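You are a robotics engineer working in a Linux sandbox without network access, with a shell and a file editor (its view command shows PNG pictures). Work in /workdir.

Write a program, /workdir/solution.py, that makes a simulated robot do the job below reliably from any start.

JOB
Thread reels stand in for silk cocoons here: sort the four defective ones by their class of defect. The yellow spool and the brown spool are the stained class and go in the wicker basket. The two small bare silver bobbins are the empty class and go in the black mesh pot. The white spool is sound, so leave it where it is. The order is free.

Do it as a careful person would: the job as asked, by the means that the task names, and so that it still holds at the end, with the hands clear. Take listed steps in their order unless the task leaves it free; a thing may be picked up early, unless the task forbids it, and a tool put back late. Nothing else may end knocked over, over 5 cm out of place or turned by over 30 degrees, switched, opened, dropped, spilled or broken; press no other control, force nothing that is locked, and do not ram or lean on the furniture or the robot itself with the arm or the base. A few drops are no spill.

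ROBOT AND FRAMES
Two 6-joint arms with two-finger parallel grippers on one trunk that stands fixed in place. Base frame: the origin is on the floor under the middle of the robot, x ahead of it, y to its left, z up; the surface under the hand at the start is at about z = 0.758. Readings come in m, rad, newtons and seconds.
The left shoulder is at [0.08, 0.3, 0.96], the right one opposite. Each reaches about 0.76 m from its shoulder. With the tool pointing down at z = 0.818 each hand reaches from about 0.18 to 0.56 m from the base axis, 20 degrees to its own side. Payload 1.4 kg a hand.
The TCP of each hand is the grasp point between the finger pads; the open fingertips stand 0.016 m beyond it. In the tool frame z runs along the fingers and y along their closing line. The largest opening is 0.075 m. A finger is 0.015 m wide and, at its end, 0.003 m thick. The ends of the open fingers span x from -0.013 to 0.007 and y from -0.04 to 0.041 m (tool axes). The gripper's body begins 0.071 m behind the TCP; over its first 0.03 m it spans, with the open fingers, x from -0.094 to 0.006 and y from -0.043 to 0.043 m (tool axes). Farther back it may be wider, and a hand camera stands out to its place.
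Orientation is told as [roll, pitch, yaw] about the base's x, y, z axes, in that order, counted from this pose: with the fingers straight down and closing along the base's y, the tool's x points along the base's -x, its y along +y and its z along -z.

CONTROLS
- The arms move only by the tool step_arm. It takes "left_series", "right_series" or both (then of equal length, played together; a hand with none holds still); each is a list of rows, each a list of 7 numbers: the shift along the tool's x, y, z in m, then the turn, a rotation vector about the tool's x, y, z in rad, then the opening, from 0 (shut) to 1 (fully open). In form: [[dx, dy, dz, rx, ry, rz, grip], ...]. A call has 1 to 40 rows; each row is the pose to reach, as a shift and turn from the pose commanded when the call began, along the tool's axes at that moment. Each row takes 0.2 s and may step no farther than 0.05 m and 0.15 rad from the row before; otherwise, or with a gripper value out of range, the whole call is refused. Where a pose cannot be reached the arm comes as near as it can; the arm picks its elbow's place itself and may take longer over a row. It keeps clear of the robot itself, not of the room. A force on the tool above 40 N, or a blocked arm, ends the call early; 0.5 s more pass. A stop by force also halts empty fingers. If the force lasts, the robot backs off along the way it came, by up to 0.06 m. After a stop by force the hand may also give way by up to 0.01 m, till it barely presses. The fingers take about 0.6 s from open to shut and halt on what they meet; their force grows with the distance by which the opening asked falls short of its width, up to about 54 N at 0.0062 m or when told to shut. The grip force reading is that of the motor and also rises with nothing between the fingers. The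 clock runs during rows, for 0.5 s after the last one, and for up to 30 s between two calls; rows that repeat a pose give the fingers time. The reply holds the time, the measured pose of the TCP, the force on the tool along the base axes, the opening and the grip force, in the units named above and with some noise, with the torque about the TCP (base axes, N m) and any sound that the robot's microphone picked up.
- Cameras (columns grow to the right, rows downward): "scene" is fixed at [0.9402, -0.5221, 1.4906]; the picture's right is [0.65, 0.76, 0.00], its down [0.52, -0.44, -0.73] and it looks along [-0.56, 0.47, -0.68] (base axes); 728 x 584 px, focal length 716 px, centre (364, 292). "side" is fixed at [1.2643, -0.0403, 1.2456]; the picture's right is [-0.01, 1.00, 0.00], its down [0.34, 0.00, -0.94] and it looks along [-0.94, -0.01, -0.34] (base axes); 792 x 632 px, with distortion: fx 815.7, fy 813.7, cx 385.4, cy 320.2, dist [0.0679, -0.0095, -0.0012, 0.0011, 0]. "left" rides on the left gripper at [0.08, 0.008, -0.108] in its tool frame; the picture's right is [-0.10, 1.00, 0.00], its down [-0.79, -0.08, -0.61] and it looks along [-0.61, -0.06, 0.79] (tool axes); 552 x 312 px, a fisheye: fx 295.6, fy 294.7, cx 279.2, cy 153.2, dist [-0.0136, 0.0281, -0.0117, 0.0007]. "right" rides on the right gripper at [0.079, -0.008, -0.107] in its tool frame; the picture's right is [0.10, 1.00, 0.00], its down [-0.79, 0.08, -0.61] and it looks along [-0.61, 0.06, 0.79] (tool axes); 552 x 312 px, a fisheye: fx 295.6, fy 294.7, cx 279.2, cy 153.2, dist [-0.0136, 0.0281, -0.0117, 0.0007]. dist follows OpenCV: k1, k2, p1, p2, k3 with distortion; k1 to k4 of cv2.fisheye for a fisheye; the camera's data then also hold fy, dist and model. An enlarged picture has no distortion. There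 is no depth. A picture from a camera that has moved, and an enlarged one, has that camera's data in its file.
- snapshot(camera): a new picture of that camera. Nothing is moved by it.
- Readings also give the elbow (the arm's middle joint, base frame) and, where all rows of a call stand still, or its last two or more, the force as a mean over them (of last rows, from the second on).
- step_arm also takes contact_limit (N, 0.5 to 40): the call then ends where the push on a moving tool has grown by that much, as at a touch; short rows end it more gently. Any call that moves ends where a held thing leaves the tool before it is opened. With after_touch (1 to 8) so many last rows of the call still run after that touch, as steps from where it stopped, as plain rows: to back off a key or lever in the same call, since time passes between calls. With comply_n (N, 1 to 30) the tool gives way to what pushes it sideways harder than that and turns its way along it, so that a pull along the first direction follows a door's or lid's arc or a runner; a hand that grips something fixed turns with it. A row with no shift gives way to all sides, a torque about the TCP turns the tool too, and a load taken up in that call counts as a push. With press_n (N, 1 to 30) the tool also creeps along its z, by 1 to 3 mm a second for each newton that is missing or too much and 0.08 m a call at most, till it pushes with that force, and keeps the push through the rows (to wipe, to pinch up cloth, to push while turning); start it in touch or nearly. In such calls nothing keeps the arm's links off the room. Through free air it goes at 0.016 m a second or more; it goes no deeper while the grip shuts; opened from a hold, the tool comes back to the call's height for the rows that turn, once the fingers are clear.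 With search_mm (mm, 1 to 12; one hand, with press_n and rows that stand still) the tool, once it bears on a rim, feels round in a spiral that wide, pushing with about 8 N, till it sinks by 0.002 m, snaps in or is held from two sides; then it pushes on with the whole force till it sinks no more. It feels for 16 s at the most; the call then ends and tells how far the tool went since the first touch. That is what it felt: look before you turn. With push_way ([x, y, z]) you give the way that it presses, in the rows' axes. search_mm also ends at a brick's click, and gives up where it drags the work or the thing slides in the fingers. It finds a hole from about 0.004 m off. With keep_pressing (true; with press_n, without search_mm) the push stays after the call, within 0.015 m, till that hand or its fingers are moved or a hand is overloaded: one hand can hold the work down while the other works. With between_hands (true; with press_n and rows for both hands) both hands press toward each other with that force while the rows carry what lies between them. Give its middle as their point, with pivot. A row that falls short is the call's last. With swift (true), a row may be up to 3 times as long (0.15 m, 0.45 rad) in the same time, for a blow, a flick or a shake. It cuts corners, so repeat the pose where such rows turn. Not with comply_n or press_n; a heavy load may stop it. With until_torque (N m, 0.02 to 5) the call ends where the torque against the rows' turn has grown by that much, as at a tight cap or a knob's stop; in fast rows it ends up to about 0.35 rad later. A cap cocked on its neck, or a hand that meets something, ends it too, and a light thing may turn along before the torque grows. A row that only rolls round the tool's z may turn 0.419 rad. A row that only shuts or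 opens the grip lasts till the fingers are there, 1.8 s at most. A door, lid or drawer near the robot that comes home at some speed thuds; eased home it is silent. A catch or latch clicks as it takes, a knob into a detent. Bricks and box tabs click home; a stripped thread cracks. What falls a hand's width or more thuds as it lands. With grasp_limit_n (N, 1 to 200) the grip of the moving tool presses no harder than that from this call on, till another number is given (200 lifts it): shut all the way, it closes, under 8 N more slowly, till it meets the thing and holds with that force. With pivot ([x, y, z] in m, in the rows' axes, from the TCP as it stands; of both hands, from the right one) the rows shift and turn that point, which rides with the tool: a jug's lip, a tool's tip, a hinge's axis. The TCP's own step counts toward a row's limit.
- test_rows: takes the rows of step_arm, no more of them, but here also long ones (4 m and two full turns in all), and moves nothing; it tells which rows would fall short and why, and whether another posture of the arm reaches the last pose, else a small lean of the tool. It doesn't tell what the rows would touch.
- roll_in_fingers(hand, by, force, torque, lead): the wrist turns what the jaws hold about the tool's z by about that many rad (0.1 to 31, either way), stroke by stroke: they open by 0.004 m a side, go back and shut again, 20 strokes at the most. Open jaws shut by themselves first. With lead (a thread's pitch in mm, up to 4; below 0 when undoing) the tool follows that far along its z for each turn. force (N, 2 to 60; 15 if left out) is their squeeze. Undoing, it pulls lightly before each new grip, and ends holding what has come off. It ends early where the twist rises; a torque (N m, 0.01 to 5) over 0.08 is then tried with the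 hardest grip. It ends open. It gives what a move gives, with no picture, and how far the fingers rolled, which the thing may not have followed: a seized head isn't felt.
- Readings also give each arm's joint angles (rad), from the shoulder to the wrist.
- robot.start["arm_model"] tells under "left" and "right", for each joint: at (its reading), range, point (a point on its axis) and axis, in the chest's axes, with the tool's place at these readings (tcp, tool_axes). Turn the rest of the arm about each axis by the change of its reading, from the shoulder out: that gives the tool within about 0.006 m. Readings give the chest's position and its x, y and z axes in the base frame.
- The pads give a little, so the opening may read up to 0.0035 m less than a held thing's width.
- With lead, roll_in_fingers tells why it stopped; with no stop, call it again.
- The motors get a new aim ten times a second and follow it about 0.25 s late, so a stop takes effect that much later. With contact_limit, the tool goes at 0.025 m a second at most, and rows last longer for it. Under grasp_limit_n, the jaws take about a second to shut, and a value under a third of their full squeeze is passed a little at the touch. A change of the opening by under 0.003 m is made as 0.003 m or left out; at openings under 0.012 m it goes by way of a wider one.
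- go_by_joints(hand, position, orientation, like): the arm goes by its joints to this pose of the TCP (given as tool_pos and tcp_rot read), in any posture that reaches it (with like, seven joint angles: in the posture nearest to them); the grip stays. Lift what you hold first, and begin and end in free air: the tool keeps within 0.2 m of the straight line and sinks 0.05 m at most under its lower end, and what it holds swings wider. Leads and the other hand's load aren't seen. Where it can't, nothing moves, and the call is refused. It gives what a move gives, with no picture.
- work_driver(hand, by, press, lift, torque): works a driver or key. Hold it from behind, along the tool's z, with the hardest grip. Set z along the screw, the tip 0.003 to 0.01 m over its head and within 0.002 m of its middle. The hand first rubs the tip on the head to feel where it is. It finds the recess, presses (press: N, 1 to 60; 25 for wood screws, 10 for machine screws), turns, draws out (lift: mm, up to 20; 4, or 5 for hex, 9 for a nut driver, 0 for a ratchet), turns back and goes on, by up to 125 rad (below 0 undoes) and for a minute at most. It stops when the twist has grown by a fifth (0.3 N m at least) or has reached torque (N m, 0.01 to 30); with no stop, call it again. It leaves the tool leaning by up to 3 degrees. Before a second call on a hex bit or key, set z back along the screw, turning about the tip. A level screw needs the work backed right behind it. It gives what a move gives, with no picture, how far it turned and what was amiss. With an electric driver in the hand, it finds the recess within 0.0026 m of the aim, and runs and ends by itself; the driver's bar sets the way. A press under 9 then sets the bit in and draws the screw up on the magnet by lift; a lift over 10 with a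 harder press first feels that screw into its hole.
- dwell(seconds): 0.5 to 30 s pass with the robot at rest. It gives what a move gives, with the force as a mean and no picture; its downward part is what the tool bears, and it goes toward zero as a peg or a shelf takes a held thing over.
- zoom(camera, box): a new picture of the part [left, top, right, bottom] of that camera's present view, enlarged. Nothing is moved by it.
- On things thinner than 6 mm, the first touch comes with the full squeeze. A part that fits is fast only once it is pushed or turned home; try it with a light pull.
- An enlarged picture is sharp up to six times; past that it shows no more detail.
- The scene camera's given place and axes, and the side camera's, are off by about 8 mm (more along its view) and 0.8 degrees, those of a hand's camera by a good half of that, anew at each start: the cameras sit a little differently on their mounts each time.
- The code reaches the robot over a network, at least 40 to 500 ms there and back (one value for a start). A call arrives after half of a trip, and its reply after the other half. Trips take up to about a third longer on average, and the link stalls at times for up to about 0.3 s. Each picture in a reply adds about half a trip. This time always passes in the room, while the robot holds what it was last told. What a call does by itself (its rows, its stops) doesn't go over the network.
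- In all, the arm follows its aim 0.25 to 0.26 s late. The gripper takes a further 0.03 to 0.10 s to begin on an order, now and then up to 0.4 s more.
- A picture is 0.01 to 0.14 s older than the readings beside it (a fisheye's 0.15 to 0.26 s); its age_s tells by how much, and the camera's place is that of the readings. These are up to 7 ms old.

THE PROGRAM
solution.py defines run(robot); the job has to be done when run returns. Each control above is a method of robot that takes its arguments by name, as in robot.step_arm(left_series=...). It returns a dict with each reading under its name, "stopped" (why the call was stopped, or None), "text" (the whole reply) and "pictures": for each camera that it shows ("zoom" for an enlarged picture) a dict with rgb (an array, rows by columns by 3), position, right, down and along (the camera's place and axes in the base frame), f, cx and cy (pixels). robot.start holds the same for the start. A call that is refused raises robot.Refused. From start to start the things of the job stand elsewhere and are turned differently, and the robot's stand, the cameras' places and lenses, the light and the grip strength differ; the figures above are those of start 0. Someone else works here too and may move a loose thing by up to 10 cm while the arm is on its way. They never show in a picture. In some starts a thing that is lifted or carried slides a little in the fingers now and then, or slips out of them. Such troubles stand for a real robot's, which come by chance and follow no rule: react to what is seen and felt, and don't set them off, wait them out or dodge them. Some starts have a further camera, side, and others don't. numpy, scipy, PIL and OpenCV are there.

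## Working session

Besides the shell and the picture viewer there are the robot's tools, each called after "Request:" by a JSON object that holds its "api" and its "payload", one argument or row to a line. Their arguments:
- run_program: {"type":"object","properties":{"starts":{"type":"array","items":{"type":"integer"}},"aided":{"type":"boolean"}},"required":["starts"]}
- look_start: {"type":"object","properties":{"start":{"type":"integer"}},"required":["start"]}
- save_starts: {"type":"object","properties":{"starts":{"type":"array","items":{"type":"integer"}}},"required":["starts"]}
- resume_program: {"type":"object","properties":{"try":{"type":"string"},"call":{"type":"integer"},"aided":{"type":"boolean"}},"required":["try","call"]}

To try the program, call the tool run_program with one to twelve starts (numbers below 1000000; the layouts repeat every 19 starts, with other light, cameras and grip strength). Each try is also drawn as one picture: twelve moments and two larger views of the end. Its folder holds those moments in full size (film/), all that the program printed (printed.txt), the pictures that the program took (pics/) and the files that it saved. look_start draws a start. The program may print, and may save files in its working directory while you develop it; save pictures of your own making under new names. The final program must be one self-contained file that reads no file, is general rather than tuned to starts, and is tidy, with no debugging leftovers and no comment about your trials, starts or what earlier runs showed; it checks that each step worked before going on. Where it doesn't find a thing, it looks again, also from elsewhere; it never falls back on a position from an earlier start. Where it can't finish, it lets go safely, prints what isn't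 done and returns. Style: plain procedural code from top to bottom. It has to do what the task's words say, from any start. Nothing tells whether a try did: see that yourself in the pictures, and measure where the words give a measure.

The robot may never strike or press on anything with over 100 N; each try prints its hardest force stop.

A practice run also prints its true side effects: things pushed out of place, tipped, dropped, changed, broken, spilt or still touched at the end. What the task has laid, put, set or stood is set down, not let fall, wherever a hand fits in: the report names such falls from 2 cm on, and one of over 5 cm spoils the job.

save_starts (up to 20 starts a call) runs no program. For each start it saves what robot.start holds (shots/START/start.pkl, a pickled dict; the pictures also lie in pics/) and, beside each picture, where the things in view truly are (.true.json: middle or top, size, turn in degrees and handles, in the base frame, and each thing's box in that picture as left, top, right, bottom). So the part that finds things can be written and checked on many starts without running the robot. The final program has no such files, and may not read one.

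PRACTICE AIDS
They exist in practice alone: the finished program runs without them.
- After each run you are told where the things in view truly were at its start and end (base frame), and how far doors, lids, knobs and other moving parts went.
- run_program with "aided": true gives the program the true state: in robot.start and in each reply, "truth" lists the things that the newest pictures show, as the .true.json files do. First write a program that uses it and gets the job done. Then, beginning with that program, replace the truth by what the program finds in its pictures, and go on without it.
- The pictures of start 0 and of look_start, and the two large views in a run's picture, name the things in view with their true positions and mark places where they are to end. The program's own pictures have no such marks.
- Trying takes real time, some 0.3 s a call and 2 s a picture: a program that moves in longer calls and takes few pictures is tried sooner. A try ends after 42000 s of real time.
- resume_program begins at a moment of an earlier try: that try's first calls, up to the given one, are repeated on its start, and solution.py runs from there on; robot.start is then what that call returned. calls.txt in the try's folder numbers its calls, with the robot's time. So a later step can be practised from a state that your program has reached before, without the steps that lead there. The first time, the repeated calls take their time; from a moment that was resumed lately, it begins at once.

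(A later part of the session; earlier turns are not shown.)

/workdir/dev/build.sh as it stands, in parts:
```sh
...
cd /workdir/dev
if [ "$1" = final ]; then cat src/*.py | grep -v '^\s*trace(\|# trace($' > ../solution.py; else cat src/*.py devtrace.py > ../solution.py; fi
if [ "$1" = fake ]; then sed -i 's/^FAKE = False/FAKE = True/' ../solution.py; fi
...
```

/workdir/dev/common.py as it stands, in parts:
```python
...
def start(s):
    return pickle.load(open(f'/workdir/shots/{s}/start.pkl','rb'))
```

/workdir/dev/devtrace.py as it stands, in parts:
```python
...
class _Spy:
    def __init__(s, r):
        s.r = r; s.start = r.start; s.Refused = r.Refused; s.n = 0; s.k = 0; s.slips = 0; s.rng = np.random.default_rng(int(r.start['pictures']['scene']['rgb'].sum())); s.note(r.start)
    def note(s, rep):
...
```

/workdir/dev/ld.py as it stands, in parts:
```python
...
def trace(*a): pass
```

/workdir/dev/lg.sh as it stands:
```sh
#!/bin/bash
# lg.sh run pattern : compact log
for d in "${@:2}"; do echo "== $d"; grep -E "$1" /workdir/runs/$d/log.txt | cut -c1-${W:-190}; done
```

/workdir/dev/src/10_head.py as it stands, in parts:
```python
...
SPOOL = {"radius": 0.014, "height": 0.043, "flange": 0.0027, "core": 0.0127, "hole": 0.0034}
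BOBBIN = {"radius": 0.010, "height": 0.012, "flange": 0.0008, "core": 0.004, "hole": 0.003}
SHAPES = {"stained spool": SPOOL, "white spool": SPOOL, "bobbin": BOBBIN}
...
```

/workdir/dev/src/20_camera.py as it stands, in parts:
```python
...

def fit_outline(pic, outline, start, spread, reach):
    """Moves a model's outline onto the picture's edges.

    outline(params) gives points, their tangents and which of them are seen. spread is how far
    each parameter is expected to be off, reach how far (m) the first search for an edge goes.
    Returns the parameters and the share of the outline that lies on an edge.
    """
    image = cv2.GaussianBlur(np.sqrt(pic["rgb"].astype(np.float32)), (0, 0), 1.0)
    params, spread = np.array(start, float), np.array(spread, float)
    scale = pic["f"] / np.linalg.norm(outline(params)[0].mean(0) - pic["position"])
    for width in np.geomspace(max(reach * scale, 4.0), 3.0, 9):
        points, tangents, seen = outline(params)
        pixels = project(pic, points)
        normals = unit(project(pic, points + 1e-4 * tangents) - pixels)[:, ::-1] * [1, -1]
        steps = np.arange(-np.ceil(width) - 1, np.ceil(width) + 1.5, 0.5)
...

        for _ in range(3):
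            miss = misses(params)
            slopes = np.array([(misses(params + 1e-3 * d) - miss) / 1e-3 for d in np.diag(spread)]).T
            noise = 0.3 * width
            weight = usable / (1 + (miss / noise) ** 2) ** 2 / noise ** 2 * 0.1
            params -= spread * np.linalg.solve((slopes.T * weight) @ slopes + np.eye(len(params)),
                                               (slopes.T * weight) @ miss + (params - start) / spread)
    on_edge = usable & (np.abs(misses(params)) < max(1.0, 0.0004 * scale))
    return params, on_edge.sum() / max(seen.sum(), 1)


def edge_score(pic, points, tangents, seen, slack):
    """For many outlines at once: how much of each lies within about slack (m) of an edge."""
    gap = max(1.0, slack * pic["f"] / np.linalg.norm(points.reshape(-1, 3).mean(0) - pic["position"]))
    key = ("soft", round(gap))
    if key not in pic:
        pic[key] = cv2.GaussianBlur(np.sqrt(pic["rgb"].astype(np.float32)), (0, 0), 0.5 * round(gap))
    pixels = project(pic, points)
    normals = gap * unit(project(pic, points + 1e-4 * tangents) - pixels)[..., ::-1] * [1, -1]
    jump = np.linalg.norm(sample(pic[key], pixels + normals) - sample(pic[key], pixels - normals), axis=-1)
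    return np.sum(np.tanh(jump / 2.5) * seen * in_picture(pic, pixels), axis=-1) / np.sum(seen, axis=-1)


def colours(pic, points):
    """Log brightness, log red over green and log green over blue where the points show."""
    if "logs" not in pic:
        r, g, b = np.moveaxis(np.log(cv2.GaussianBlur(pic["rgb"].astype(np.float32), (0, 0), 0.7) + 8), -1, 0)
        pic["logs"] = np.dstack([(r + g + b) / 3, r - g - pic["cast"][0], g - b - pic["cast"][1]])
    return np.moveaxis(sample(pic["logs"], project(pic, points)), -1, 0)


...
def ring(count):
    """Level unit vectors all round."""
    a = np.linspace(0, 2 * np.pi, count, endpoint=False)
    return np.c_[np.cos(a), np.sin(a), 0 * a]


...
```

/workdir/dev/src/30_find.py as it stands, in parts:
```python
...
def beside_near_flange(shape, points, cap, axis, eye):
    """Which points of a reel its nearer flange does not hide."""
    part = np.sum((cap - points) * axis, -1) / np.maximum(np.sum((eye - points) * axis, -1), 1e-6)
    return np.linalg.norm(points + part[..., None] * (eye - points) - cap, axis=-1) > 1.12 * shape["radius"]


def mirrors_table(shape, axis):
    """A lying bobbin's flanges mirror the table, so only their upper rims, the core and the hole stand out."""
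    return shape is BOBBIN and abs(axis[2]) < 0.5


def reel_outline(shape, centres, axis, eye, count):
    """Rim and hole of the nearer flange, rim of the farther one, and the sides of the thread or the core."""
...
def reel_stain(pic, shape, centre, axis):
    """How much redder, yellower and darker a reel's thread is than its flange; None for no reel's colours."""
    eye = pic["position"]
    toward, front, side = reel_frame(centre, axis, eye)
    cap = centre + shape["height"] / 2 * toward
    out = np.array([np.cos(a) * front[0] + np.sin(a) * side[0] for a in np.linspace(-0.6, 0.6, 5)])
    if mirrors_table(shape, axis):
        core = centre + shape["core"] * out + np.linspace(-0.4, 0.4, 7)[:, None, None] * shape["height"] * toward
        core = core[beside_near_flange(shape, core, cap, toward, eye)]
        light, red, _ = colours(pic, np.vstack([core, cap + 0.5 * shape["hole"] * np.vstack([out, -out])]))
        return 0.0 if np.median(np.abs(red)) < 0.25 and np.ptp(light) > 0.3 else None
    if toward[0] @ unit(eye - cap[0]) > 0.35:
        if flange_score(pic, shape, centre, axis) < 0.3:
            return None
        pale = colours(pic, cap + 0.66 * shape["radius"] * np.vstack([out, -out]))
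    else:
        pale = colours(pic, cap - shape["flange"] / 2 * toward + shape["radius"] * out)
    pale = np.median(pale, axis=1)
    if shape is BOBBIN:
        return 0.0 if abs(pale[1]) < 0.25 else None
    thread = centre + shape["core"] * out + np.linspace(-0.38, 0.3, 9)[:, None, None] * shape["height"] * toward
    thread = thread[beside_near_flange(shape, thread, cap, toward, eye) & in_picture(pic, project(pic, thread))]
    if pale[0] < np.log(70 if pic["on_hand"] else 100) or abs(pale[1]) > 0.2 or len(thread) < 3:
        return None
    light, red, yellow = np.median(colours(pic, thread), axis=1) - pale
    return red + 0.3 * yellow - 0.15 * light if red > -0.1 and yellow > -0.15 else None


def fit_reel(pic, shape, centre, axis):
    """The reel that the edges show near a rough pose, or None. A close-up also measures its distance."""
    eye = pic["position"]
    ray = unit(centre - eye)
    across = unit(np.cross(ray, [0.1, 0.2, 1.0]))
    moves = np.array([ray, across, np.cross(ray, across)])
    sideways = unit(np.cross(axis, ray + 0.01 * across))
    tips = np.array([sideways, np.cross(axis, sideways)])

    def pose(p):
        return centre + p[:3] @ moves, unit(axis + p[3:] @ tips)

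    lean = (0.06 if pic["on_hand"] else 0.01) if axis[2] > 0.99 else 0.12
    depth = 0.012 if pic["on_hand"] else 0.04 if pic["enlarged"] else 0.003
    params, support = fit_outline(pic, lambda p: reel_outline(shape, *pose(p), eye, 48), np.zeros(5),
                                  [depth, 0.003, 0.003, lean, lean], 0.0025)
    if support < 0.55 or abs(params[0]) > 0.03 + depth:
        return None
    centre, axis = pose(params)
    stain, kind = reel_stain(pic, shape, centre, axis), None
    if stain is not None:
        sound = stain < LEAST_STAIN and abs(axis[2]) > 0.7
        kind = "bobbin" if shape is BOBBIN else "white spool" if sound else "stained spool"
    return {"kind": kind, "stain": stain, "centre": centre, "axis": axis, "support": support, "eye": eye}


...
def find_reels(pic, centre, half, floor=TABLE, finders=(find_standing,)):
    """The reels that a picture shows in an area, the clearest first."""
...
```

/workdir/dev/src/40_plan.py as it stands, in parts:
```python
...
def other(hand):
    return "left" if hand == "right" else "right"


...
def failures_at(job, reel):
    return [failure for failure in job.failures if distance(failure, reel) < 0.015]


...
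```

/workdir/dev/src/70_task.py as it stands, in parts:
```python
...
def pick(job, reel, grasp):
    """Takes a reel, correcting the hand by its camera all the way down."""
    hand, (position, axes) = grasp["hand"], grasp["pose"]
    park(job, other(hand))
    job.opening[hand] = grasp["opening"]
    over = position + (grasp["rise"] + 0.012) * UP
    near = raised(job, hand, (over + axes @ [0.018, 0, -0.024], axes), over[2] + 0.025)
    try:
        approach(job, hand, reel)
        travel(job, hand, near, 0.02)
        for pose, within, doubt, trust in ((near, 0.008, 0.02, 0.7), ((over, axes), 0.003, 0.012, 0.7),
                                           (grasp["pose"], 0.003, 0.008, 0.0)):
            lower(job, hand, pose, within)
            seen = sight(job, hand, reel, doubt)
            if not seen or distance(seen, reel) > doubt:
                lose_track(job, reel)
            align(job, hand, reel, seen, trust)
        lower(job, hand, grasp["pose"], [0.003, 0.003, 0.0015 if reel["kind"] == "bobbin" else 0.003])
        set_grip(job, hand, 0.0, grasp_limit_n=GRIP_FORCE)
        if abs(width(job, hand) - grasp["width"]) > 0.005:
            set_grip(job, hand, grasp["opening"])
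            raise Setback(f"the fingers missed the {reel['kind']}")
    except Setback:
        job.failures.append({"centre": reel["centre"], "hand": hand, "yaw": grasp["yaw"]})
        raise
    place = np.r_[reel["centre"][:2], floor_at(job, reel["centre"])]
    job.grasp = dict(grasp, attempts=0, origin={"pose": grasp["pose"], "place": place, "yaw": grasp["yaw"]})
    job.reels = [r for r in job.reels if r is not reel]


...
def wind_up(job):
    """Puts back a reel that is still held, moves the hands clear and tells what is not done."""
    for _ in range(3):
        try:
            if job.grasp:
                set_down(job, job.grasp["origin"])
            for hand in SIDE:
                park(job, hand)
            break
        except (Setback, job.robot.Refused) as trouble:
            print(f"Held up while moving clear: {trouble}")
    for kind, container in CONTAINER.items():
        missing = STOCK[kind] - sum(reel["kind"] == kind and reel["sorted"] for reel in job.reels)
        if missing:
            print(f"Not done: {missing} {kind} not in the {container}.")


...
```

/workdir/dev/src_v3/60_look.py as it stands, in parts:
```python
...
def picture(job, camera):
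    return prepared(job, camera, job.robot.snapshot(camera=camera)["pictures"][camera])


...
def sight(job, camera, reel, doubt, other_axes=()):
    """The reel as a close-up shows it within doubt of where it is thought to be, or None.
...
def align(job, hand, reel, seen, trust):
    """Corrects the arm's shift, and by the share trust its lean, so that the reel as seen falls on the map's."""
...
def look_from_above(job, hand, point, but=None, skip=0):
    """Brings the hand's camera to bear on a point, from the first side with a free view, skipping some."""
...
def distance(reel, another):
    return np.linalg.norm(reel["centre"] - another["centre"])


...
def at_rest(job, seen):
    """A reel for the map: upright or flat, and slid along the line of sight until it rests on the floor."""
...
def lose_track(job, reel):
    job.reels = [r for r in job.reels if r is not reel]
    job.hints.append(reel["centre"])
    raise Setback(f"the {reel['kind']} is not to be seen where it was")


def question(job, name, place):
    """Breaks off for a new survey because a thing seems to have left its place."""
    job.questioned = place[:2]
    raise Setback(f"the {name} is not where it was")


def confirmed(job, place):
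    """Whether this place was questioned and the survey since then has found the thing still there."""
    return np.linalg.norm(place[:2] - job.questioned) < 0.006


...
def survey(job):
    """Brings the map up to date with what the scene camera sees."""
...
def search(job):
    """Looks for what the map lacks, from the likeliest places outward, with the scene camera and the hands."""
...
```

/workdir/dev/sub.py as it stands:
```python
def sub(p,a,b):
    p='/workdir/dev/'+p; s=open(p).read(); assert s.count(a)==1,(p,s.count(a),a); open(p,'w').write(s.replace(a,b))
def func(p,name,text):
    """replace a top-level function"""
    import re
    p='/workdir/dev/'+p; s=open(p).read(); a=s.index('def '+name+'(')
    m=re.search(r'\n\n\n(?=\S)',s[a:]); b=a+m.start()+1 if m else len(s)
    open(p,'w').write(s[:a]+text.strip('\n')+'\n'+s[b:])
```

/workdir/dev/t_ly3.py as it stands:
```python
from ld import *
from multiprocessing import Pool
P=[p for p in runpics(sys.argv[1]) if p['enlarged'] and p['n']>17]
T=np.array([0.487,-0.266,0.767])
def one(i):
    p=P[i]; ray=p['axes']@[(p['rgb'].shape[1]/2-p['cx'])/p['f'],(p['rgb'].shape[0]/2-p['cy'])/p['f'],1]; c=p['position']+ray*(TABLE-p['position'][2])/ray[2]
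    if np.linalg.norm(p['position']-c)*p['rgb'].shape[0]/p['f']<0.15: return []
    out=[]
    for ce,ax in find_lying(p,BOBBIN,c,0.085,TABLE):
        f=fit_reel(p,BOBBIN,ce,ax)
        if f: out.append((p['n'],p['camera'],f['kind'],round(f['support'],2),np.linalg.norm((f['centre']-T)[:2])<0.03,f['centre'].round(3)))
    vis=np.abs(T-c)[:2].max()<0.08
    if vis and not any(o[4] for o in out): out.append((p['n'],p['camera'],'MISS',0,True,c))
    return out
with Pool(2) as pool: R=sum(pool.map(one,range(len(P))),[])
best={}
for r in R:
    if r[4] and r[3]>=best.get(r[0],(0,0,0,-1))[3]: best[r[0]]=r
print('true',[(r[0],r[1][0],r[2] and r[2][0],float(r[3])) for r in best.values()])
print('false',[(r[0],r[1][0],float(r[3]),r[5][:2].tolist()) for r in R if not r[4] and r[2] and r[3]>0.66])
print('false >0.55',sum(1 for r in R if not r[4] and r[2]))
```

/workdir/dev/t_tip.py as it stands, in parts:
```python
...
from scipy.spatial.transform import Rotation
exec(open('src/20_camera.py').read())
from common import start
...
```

View /workdir/dev/a.png

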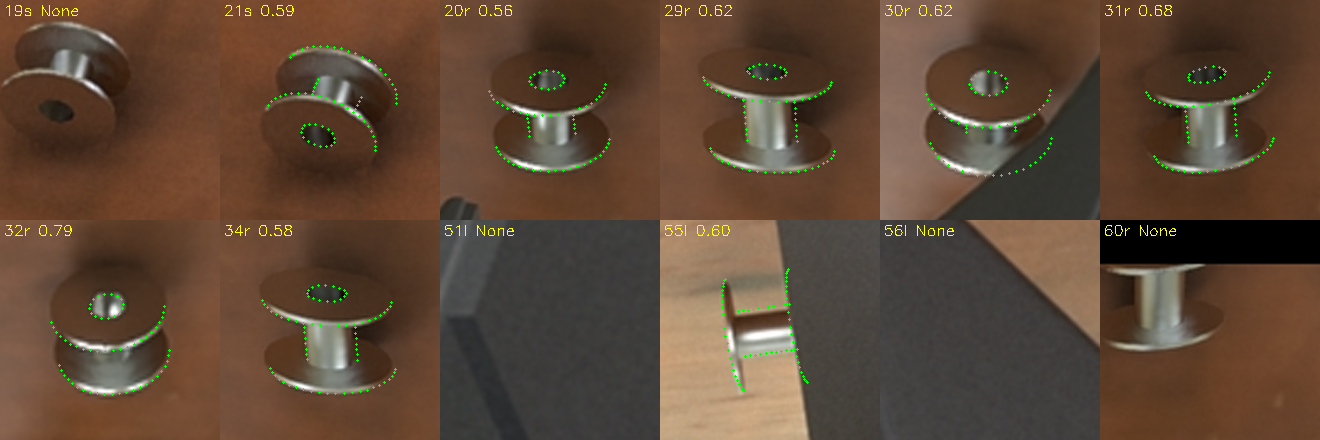

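```bash
cd /workdir/dev; python3 - <<'E'
from sub import sub, func
sub('src/10_head.py','"core": 0.004, "hole": 0.003}','"core": 0.0034, "hole": 0.003}')
sub('src/20_camera.py','def fit_outline(pic, outline, start, spread, reach):','def fit_outline(pic, outline, start, spread, reach, slack=0.0004):')
sub('src/20_camera.py','''    each parameter is expected to be off, reach how far (m) the first search for an edge goes.
    Returns the parameters and the share of the outline that lies on an edge.
''','''    each parameter is expected to be off, reach how far the first search for an edge goes.
    Returns the parameters and the share of the outline that lies within slack of an edge.
''')
sub('src/20_camera.py','max(1.0, 0.0004 * scale)','max(1.0, slack * scale)')
sub('src/20_camera.py','within about slack (m) of an edge','within about slack of an edge')
sub('src/30_find.py','''[depth, 0.003, 0.003, lean, lean], 0.0025)''','''[depth, 0.003, 0.003, lean, lean], 0.0025, slack)''')
sub('src/30_find.py','''    params, support = fit_outline(pic, lambda p: reel_outline(''','''    slack = 0.0008 if mirrors_table(shape, axis) else 0.0004
    params, support = fit_outline(pic, lambda p: reel_outline(''')
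E
OMP_NUM_THREADS=1 python3 t_ly3.py 017_start28
```

```text
true [(19, 's', 'b', 0.91), (20, 'r', 'b', 0.81), (23, 's', 'b', 0.94), (24, 's', 'b', 0.85), (30, 'r', 'b', 0.64), (31, 'r', 'b', 0.87), (32, 'r', 'b', 0.85), (97, 's', 'b', 0.85), (104, 'r', 'b', 0.81), (109, 'r', 'b', 0.64), (110, 's', 'b', 0.92), (146, 'r', 'b', 0.84), (150, 'r', 'b', 0.88), (175, 's', 'b', 0.85), (180, 's', 'b', 0.91), (207, 'r', 'b', 0.94), (208, 'r', 'b', 0.85), (209, 'r', 'b', 0.84)]
false [(28, 's', 0.8, [0.736, -0.369]), (28, 's', 0.81, [0.764, -0.366]), (28, 's', 0.7, [0.756, -0.341]), (28, 's', 0.7, [0.678, -0.341]), (28, 's', 0.69, [0.725, -0.34]), (28, 's', 0.69, [0.699, -0.357]), (28, 's', 0.7, [0.687, -0.346]), (28, 's', 0.67, [0.735, -0.334]), (58, 'l', 0.77, [0.668, 0.133]), (58, 'l', 0.75, [0.661, 0.142]), (58, 'l', 0.77, [0.663, 0.144]), (60, 'r', 0.71, [0.68, -0.323]), (60, 'r', 0.7, [0.68, -0.352]), (60, 'r', 0.71, [0.667, -0.359]), (60, 'r', 0.71, [0.67, -0.366]), (64, 'r', 0.85, [0.665, -0.332]), (64, 'r', 0.89, [0.669, -0.345]), (64, 'r', 0.94, [0.657, -0.325]), (64, 'r', 0.76, [0.683, -0.348]), (64, 'r', 0.8, [0.692, -0.348]), (64, 'r', 0.83, [0.666, -0.343]), (64, 'r', 0.84, [0.704, -0.352]), (64, 'r', 0.81, [0.668, -0.328]), (64, 'r', 0.94, [0.659, -0.337]), (115, 's', 0.7, [0.545, -0.47]), (118, 's', 0.73, [0.736, -0.368]), (118, 's', 0.81, [0.764, -0.366]), (118, 's', 0.68, [0.755, -0.341]), (118, 's', 0.73, [0.678, -0.341]), (118, 's', 0.73, [0.745, -0.374]), (118, 's', 0.69, [0.726, -0.339]), (118, 's', 0.73, [0.698, -0.358]), (118, 's', 0.71, [0.687, -0.346]), (119, 's', 0.75, [0.709, -0.322]), (119, 's', 0.8, [0.737, -0.367]), (119, 's', 0.73, [0.758, -0.367]), (119, 's', 0.82, [0.763, -0.367]), (119, 's', 0.69, [0.716, -0.334]), (119, 's', 0.74, [0.754, -0.364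]), (119, 's', 0.68, [0.713, -0.346]), (126, 's', 0.79, [0.764, -0.366]), (126, 's', 0.67, [0.844, -0.341]), (126, 's', 0.7, [0.764, -0.341]), (126, 's', 0.72, [0.853, -0.326]), (128, 's', 0.67, [0.619, 0.152]), (130, 's', 0.68, [0.623, 0.175]), (130, 's', 0.67, [0.631, 0.183]), (133, 's', 0.74, [0.354, 0.3]), (134, 's', 0.73, [0.371, 0.32]), (134, 's', 0.69, [0.353, 0.3]), (136, 's', 0.69, [0.629, 0.293]), (136, 's', 0.74, [0.611, 0.197]), (136, 's', 0.72, [0.634, 0.256]), (136, 's', 0.69, [0.616, 0.266]), (138, 's', 0.75, [0.631, 0.256]), (138, 's', 0.72, [0.676, 0.227]), (138, 's', 0.71, [0.646, 0.271]), (138, 's', 0.71, [0.621, 0.175]), (139, 's', 0.68, [0.354, 0.301]), (139, 's', 0.71, [0.36, 0.323]), (142, 's', 0.71, [0.478, 0.387]), (142, 's', 0.77, [0.497, 0.359]), (142, 's', 0.67, [0.522, 0.385]), (143, 's', 0.69, [0.67, 0.256]), (143, 's', 0.75, [0.657, 0.249]), (143, 's', 0.67, [0.654, 0.266]), (143, 's', 0.74, [0.65, 0.242]), (143, 's', 0.67, [0.674, 0.253]), (143, 's', 0.75, [0.675, 0.204]), (143, 's', 0.73, [0.672, 0.227]), (144, 's', 0.68, [0.616, 0.315]), (155, 'r', 0.67, [0.337, -0.068]), (177, 's', 0.76, [0.354, 0.3]), (178, 's', 0.68, [0.461, 0.324]), (178, 's', 0.71, [0.372, 0.32]), (178, 's', 0.7, [0.353, 0.3]), (183, 's', 0.72, [0.625, 0.294]), (183, 's', 0.75, [0.632, 0.256]), (183, 's', 0.68, [0.616, 0.241]), (186, 's', 0.68, [0.62, 0.152]), (187, 's', 0.77, [0.736, -0.368]), (187, 's', 0.68, [0.714, -0.336]), (187, 's', 0.76, [0.764, -0.366]), (187, 's', 0.68, [0.756, -0.34]), (187, 's', 0.76, [0.677, -0.342]), (187, 's', 0.73, [0.698, -0.359]), (189, 's', 0.68, [0.354, 0.3]), (189, 's', 0.73, [0.36, 0.323]), (190, 's', 0.7, [0.453, 0.355]), (191, 's', 0.75, [0.629, 0.256]), (191, 's', 0.71, [0.645, 0.271]), (191, 's', 0.74, [0.624, 0.175]), (191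, 's', 0.7, [0.625, 0.248]), (192, 's', 0.76, [0.496, 0.359]), (193, 's', 0.67, [0.853, -0.006]), (197, 's', 0.76, [0.71, -0.321]), (197, 's', 0.77, [0.737, -0.366]), (197, 's', 0.76, [0.759, -0.366]), (197, 's', 0.7, [0.716, -0.334]), (197, 's', 0.79, [0.763, -0.367]), (197, 's', 0.67, [0.709, -0.34]), (197, 's', 0.76, [0.752, -0.367]), (199, 's', 0.81, [0.764, -0.366]), (199, 's', 0.68, [0.844, -0.34]), (199, 's', 0.7, [0.763, -0.341]), (199, 's', 0.69, [0.784, -0.356]), (201, 's', 0.71, [0.542, -0.479]), (204, 's', 0.69, [0.672, 0.256]), (204, 's', 0.73, [0.658, 0.248]), (204, 's', 0.73, [0.655, 0.266]), (204, 's', 0.73, [0.675, 0.252]), (204, 's', 0.69, [0.674, 0.205]), (204, 's', 0.74, [0.65, 0.242]), (204, 's', 0.7, [0.673, 0.227]), (211, 'r', 0.77, [0.677, 0.017]), (211, 'r', 0.71, [0.676, 0.009]), (211, 'r', 0.68, [0.671, 0.012]), (211, 'r', 0.71, [0.682, 0.013]), (211, 'r', 0.68, [0.677, 0.021]), (216, 'r', 0.69, [0.673, -0.322]), (216, 'r', 0.68, [0.683, -0.36]), (216, 'r', 0.68, [0.734, -0.365]), (216, 'r', 0.67, [0.769, -0.327]), (216, 'r', 0.71, [0.765, -0.349]), (216, 'r', 0.7, [0.689, -0.348]), (217, 'r', 0.71, [0.537, -0.496]), (217, 'r', 0.71, [0.529, -0.493]), (224, 'r', 0.7, [0.785, -0.352]), (224, 'r', 0.71, [0.802, -0.36]), (224, 'r', 0.7, [0.784, -0.363]), (229, 'r', 0.73, [0.719, -0.612]), (229, 'r', 0.76, [0.711, -0.613]), (236, 'l', 0.67, [0.427, 0.288]), (238, 'l', 0.75, [0.673, 0.061]), (238, 'l', 0.7, [0.668, 0.056])]
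false >0.55 431
```

```bash
cd /workdir/dev; python3 - <<'E'
from sub import sub, func
sub('src/30_find.py','''    if mirrors_table(shape, axis):
        core = centre + shape["core"] * out + np.linspace(-0.4, 0.4, 7)[:, None, None] * shape["height"] * toward
        core = core[beside_near_flange(shape, core, cap, toward, eye)]
        light, red, _ = colours(pic, np.vstack([core, cap + 0.5 * shape["hole"] * np.vstack([out, -out])]))
        return 0.0 if np.median(np.abs(red)) < 0.25 and np.ptp(light) > 0.3 else None
''','''    if mirrors_table(shape, axis):
        core = centre + shape["core"] * out + np.linspace(-0.4, 0.4, 7)[:, None, None] * shape["height"] * toward
        core = core[beside_near_flange(shape, core, cap, toward, eye)]
        light, red, _ = colours(pic, np.vstack([core, cap + 0.5 * shape["hole"] * np.vstack([out, -out])]))
        ground = colours(pic, centre + 0.017 * ring(36) @ pic["axes"].T)
        plain = np.percentile(np.linalg.norm(np.diff(ground), axis=0), 70) < 0.1
        pic["dbg"] = np.percentile(np.linalg.norm(np.diff(ground), axis=0), 70) # trace(
        return 0.0 if plain and np.median(np.abs(red)) < 0.25 and np.ptp(light) > 0.3 else None
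''')
E
sed -i "s|f\['centre'\].round(3)))|f['centre'].round(3),round(float(p['dbg']),2)))|; s|'MISS',0,True,c)|'MISS',0,True,c,0)|; s|float(r\[3\])) for r in best|float(r[3]),r[6]) for r in best|; s|r\[5\]\[:2\].tolist()) for r in R if not r\[4\] and r\[2\] and r\[3\]>0.66\])|r[5][:2].tolist(),r[6]) for r in R if not r[4] and r[2] and r[3]>0.66][:30]); print(sorted(r[6] for r in R if not r[4] and r[3]>0.72)[:20])|" t_ly3.py;  OMP_NUM_THREADS=1 python3 t_ly3.py 017_start28
```

```text
true [(19, 's', 'b', 0.91, 0.06), (20, 'r', 'b', 0.81, 0.05), (23, 's', 'b', 0.94, 0.06), (24, 's', 'b', 0.85, 0.06), (30, 'r', 'b', 0.64, 0.04), (31, 'r', 'b', 0.87, 0.05), (32, 'r', 'b', 0.85, 0.04), (97, 's', 'b', 0.85, 0.05), (104, 'r', 'b', 0.81, 0.04), (109, 'r', 'b', 0.64, 0.05), (110, 's', 'b', 0.92, 0.05), (146, 'r', 'b', 0.84, 0.04), (150, 'r', 'b', 0.88, 0.04), (175, 's', 'b', 0.85, 0.06), (180, 's', 'b', 0.91, 0.05), (207, 'r', 'b', 0.94, 0.05), (208, 'r', 'b', 0.85, 0.05), (209, 'r', 'b', 0.84, 0.03)]
false [(115, 's', 0.7, [0.545, -0.47], 0.1), (217, 'r', 0.71, [0.537, -0.496], 0.1)]
[0.13, 0.14, 0.21, 0.23, 0.23, 0.25, 0.26, 0.26, 0.27, 0.29, 0.29, 0.3, 0.3, 0.3, 0.3, 0.31, 0.31, 0.32, 0.33, 0.33]
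false >0.55 22
```

```bash
cd /workdir/dev; grep -h "^sight \(left\|right\) stained" ../runs/01[3-7]_*/log.txt | python3 -c "
import sys,re,numpy as np,collections
C=collections.defaultdict(list)
for l in sys.stdin:
    m=re.search(r'doubt (\S+) .*\'(\d\.\d\d)\', (.*), (\S+)\)$',l.strip())
    if m: C[m.group(1),m.group(3)].append(float(m.group(4)) if m.group(4)!='None' else np.nan)
for k in sorted(C): print(k,len(C[k]),np.sort(C[k])[:5])
"
```

```text
('0.008', "'stained spool'") 57 [0.04 0.17 0.34 0.42 0.45]
('0.008', 'None') 1 [nan]
('0.012', "'stained spool'") 56 [0.21 0.28 0.36 0.37 0.37]
('0.012', 'None') 1 [nan]
('0.015', "'stained spool'") 109 [0.12 0.17 0.17 0.18 0.3 ]
('0.015', 'None') 5 [nan nan nan nan nan]
('0.02', "'stained spool'") 56 [0.21 0.3  0.37 0.38 0.38]
('0.02', 'None') 1 [nan]
('0.075', "'stained spool'") 58 [0.32 0.32 0.33 0.33 0.34]
('0.075', 'None') 1 [nan]
```

```bash
cd /workdir/dev; python3 - <<'E'
from sub import sub, func
sub('src/30_find.py','''        pic["dbg"] = np.percentile(np.linalg.norm(np.diff(ground), axis=0), 70) # trace(
''','')
func('src/60_look.py','approach','''
def register(job, hand, point):
    """Shifts an arm so that the group of reels in its camera's view falls on the map's, if two or more agree."""
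    seen = [at_rest(job, reel) for reel in find_reels(picture(job, hand), point, 0.22)]
    shifts = np.array([new["centre"] - old["centre"] for new in seen for old in job.reels
                       if new["kind"] == old["kind"] and distance(new, old) < 0.12]).reshape(-1, 3)
    votes = np.sum(np.linalg.norm(shifts[:, None] - shifts, axis=2) < 0.02, axis=1)
    trace("register", hand, len(seen), votes, (shifts[:, :2] * 1e3).round().tolist())
    if np.any(votes > 1):
        job.shift[hand] = job.shift[hand] + shifts[np.argmax(votes - 5 * np.linalg.norm(shifts, axis=1))]


def approach(job, hand, reel):
    """Finds a mapped reel with the hand's camera and ties the arm to the map by it.

    A large difference counts as the arm's error only if the scene camera shows the reel unmoved,
    now or in the next survey.
    """
    place = reel["centre"]
    look_from_above(job, hand, place, reel, len(failures_at(job, reel)))
    if hand not in job.aligned:
        register(job, hand, place)
    seen = sight(job, hand, reel, 0.075)
    if not seen or seen["looks"] not in (None, reel["kind"]):
        lose_track(job, reel)
    if distance(seen, reel) > 0.018 and not confirmed(job, place) and not sight(job, "scene", reel, 0.003):
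        reel.update(at_rest(job, seen))
        question(job, reel["kind"], place)
    align(job, hand, reel, seen, 0.7)
    job.aligned.add(hand)
    if other(hand) not in job.aligned:
        job.shift[other(hand)] = job.shift[hand] * [1, 1, 0]
''')
sub('src/70_task.py','''print(f"Not done: {missing} {kind} not in the {container}.")''','''print(f"Not done: {missing} {kind} not known to be in the {container}.")''')
sub('devtrace.py','''        s.r = r; s.start = r.start;''','''        if len(r.start.get("pictures", {})) < 3:
            r.start = dict(r.start, pictures={c: r.snapshot(camera=c)["pictures"][c] for c in ("scene", "left", "right")})
        s.r = r; s.start = r.start;''')
E
./build.sh; sed -n 30,42p ../runs/017_start28/calls.txt | cut -c1-100
```

```text
1442 ../solution.py
30 37.2 s step_arm
31 37.4 s zoom
32 39.6 s step_arm
33 43.7 s step_arm
34 45.4 s step_arm
35 46.4 s step_arm
36 51.0 s step_arm
37 51.2 s snapshot
38 52.3 s zoom
39 57.3 s step_arm
40 57.4 s zoom
41 59.3 s step_arm
42 63.3 s step_arm
```

Request:
{"api": "resume_program", "payload": {
  "try": "017_start28",
  "call": 36,
  "aided": true
}}

```text
start 28: the program ran to its end; ended at 428 s after 235 calls; force stops 0; side effects: none; picture: runs/018_start28/film.png
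truly, at the start (base frame, m): empty bobbin middle [0.548, -0.103, 0.764], turned 3.0 degrees; pen pot middle [0.694, -0.014, 0.807], turned -143.0 degrees; empty bobbin middle [0.467, -0.264, 0.764], turned 99.0 degrees; brown thread spool middle [0.545, -0.165, 0.779], turned 131.0 degrees; finished-work basket middle [0.587, 0.255, 0.808], turned 135.0 degrees; yellow thread spool middle [0.596, -0.323, 0.779], turned 166.0 degrees; white thread spool middle [0.581, -0.274, 0.779], turned 26.0 degrees; middle table drawer middle [0.511, -0.25, 0.666], slid to 0.0 (shut 0.0, open 0.24); right table drawer middle [0.511, -0.53, 0.666], slid to 0.0 (shut 0.0, open 0.24); mobile phone middle [0.735, -0.165, 0.762], turned -86.0 degrees; yellow marking chalk middle [0.567, -0.628, 0.761], turned -140.0 degrees; cut ankara piece middle [0.763, -0.307, 0.758], its own corners [[0.663, -0.232, 0.758], [0.664, -0.379, 0.758], [0.86, -0.379, 0.758], [0.859, -0.231, 0.759]], 100% lying open; quilted lining piece middle [0.762, -0.476, 0.759], its own corners [[0.666, -0.396, 0.758], [0.658, -0.544, 0.758], [0.856, -0.555, 0.759], [0.863, -0.406, 0.759]], 100% lying open
truly, at the end (base frame, m): empty bobbin middle [0.696, -0.034, 0.771], turned 65.0 degrees; pen pot middle [0.694, -0.014, 0.807], turned -143.0 degrees; empty bobbin middle [0.677, -0.032, 0.771], turned 58.0 degrees; brown thread spool middle [0.632, 0.219, 0.787], turned 148.0 degrees; finished-work basket middle [0.587, 0.255, 0.808], turned 135.0 degrees; yellow thread spool middle [0.536, 0.309, 0.787], turned -104.0 degrees; white thread spool middle [0.581, -0.274, 0.779], turned 26.0 degrees; yellow marking chalk middle [0.567, -0.628, 0.761], turned -140.0 degrees; right table drawer middle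 [0.511, -0.53, 0.666], slid to 0.0 (shut 0.0, open 0.24)
truly, parts that move: middle table drawer slides from 0 (shut) to 240 (open) mm: 0 at the start, 0 to 0 on the way, 0 at the end; right table drawer slides from 0 (shut) to 240 (open) mm: 0 at the start, 0 to 0 on the way, 0 at the end; left table drawer slides from 0 (shut) to 240 (open) mm: 0 at the start, 0 to 0 on the way, 0 at the end; hand crank turns from 0 (shut) to 360 (open) degrees: -0 at the start, -0 to -0 on the way, -0 at the end; stitch length lever turns from 30 (shut) to -28 (open) degrees: 22 at the start, 22 to 22 on the way, 22 at the end; winder spindle turns from 0 (shut) to 360 (open) degrees: 0 at the start, 0 to 0 on the way, 0 at the end; thread take-up lever slides from -35 (shut) to 12 (open) mm: -0 at the start, -0 to -0 on the way, -0 at the end; needle bar slides from -3 (shut) to 29 (open) mm: 7.7 at the start, 7.7 to 7.7 on the way, 7.7 at the end
```

```bash
cd /workdir/dev; W=230 ./lg.sh '^register|^calibrate|^found|^plan|^sight right bobbin|SETBACK' 018_start28
```

```text
== 018_start28
calibrate right [-1.7  0.5  1.9] support 0.85 before 0.00
register right 3 [3 3 3] [[-1.0, 17.0], [4.0, 21.0], [1.0, 17.0]]
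calibrate right [ 0.3  0.2 -0.6] support 0.92 before 0.85
calibrate left [3.  2.6 4.9] support 0.90 before 0.00
found scene {'kind': 'bobbin', 'centre': ([ 0.4841, -0.2754,  0.768 ]), 'axis': ([ 0.9868,  0.162 , -0.    ]), 'sorted': False, 'stain': 0.0}
plan stained spool [ 0.541 -0.173  0.78 ] ('right', 15, 0, 0.052000000000000005, (1.3), (9.6))
plan stained spool [ 0.464 -0.004  0.78 ] ('left', 30, 0, 0.052000000000000005, (1.7), (3.6))
register left 2 [2 2] [[-5.0, -3.0], [-13.0, 0.0]]
plan bobbin [ 0.484 -0.275  0.768] ('right', 15, 6, 0.044, (1.3), (4.6))
sight right bobbin doubt 0.075 ('dev', ([-2.7,  7.6, -1. ]), 'axis', ([ 0.986,  0.162, -0.029]), '0.85', 'bobbin', 0.0)
sight right bobbin doubt 0.02 ('dev', ([ 0.5, -4. ,  0.9]), 'axis', ([ 0.985,  0.171, -0.017]), '0.98', 'bobbin', 0.0)
sight right bobbin doubt 0.012 ('dev', ([ 0.4, -1. , -0.2]), 'axis', ([ 0.985,  0.171, -0.016]), '1.00', 'bobbin', 0.0)
sight right bobbin doubt 0.008 ('dev', ([-0.8, -2.2,  0.4]), 'axis', ([ 0.985,  0.171, -0.017]), '1.00', 'bobbin', 0.0)
sight right bobbin doubt 0.015 ('dev', ([ 6.5,  1.4, -1.6]), 'axis', ([ 0.985,  0.17 , -0.03 ]), '0.98', None, None)
sight right bobbin doubt 0.015 ('dev', ([-2.8, -1.6, -1.8]), 'axis', ([0.782, 0.356, 0.511]), '0.99', None, None)
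plan bobbin [ 0.543 -0.11   0.764] ('right', 15, 0, 0.044, (1.3), (4.5))
sight right bobbin doubt 0.075 ('dev', ([-1.9,  6.7, -3.2]), 'axis', ([0.012, 0.002, 1.   ]), '1.00', 'bobbin', 0.0)
sight right bobbin doubt 0.02 ('dev', ([ 3.2, -3.1,  0.2]), 'axis', ([0.005, 0.   , 1.   ]), '1.00', 'bobbin', 0.0)
sight right bobbin doubt 0.012 ('dev', ([ 1. , -3.9,  0.4]), 'axis', ([0.002, 0.001, 1.   ]), '1.00', 'bobbin', 0.0)
sight right bobbin doubt 0.008 ('dev', ([ 0. , -0. , -0.4]), 'axis', ([0.005, 0.001, 1.   ]), '1.00', 'bobbin', 0.0)
sight right bobbin doubt 0.015 ('dev', ([ 1. ,  0.7, -0.8]), 'axis', ([-0.022, -0.018,  1.   ]), '0.92', 'bobbin', 0.0)
sight right bobbin doubt 0.015 ('dev', ([-2.9, -1.5,  0.4]), 'axis', ([-0.487, -0.221,  0.845]), '0.93', 'bobbin', 0.0)
plan stained spool [ 0.594 -0.331  0.78 ] ('right', 25, -45, 0.052000000000000005, (3.0), (11.2))
plan stained spool [0.46  0.015 0.78 ] ('left', 15, 0, 0.052000000000000005, (1.2), (3.7))
```

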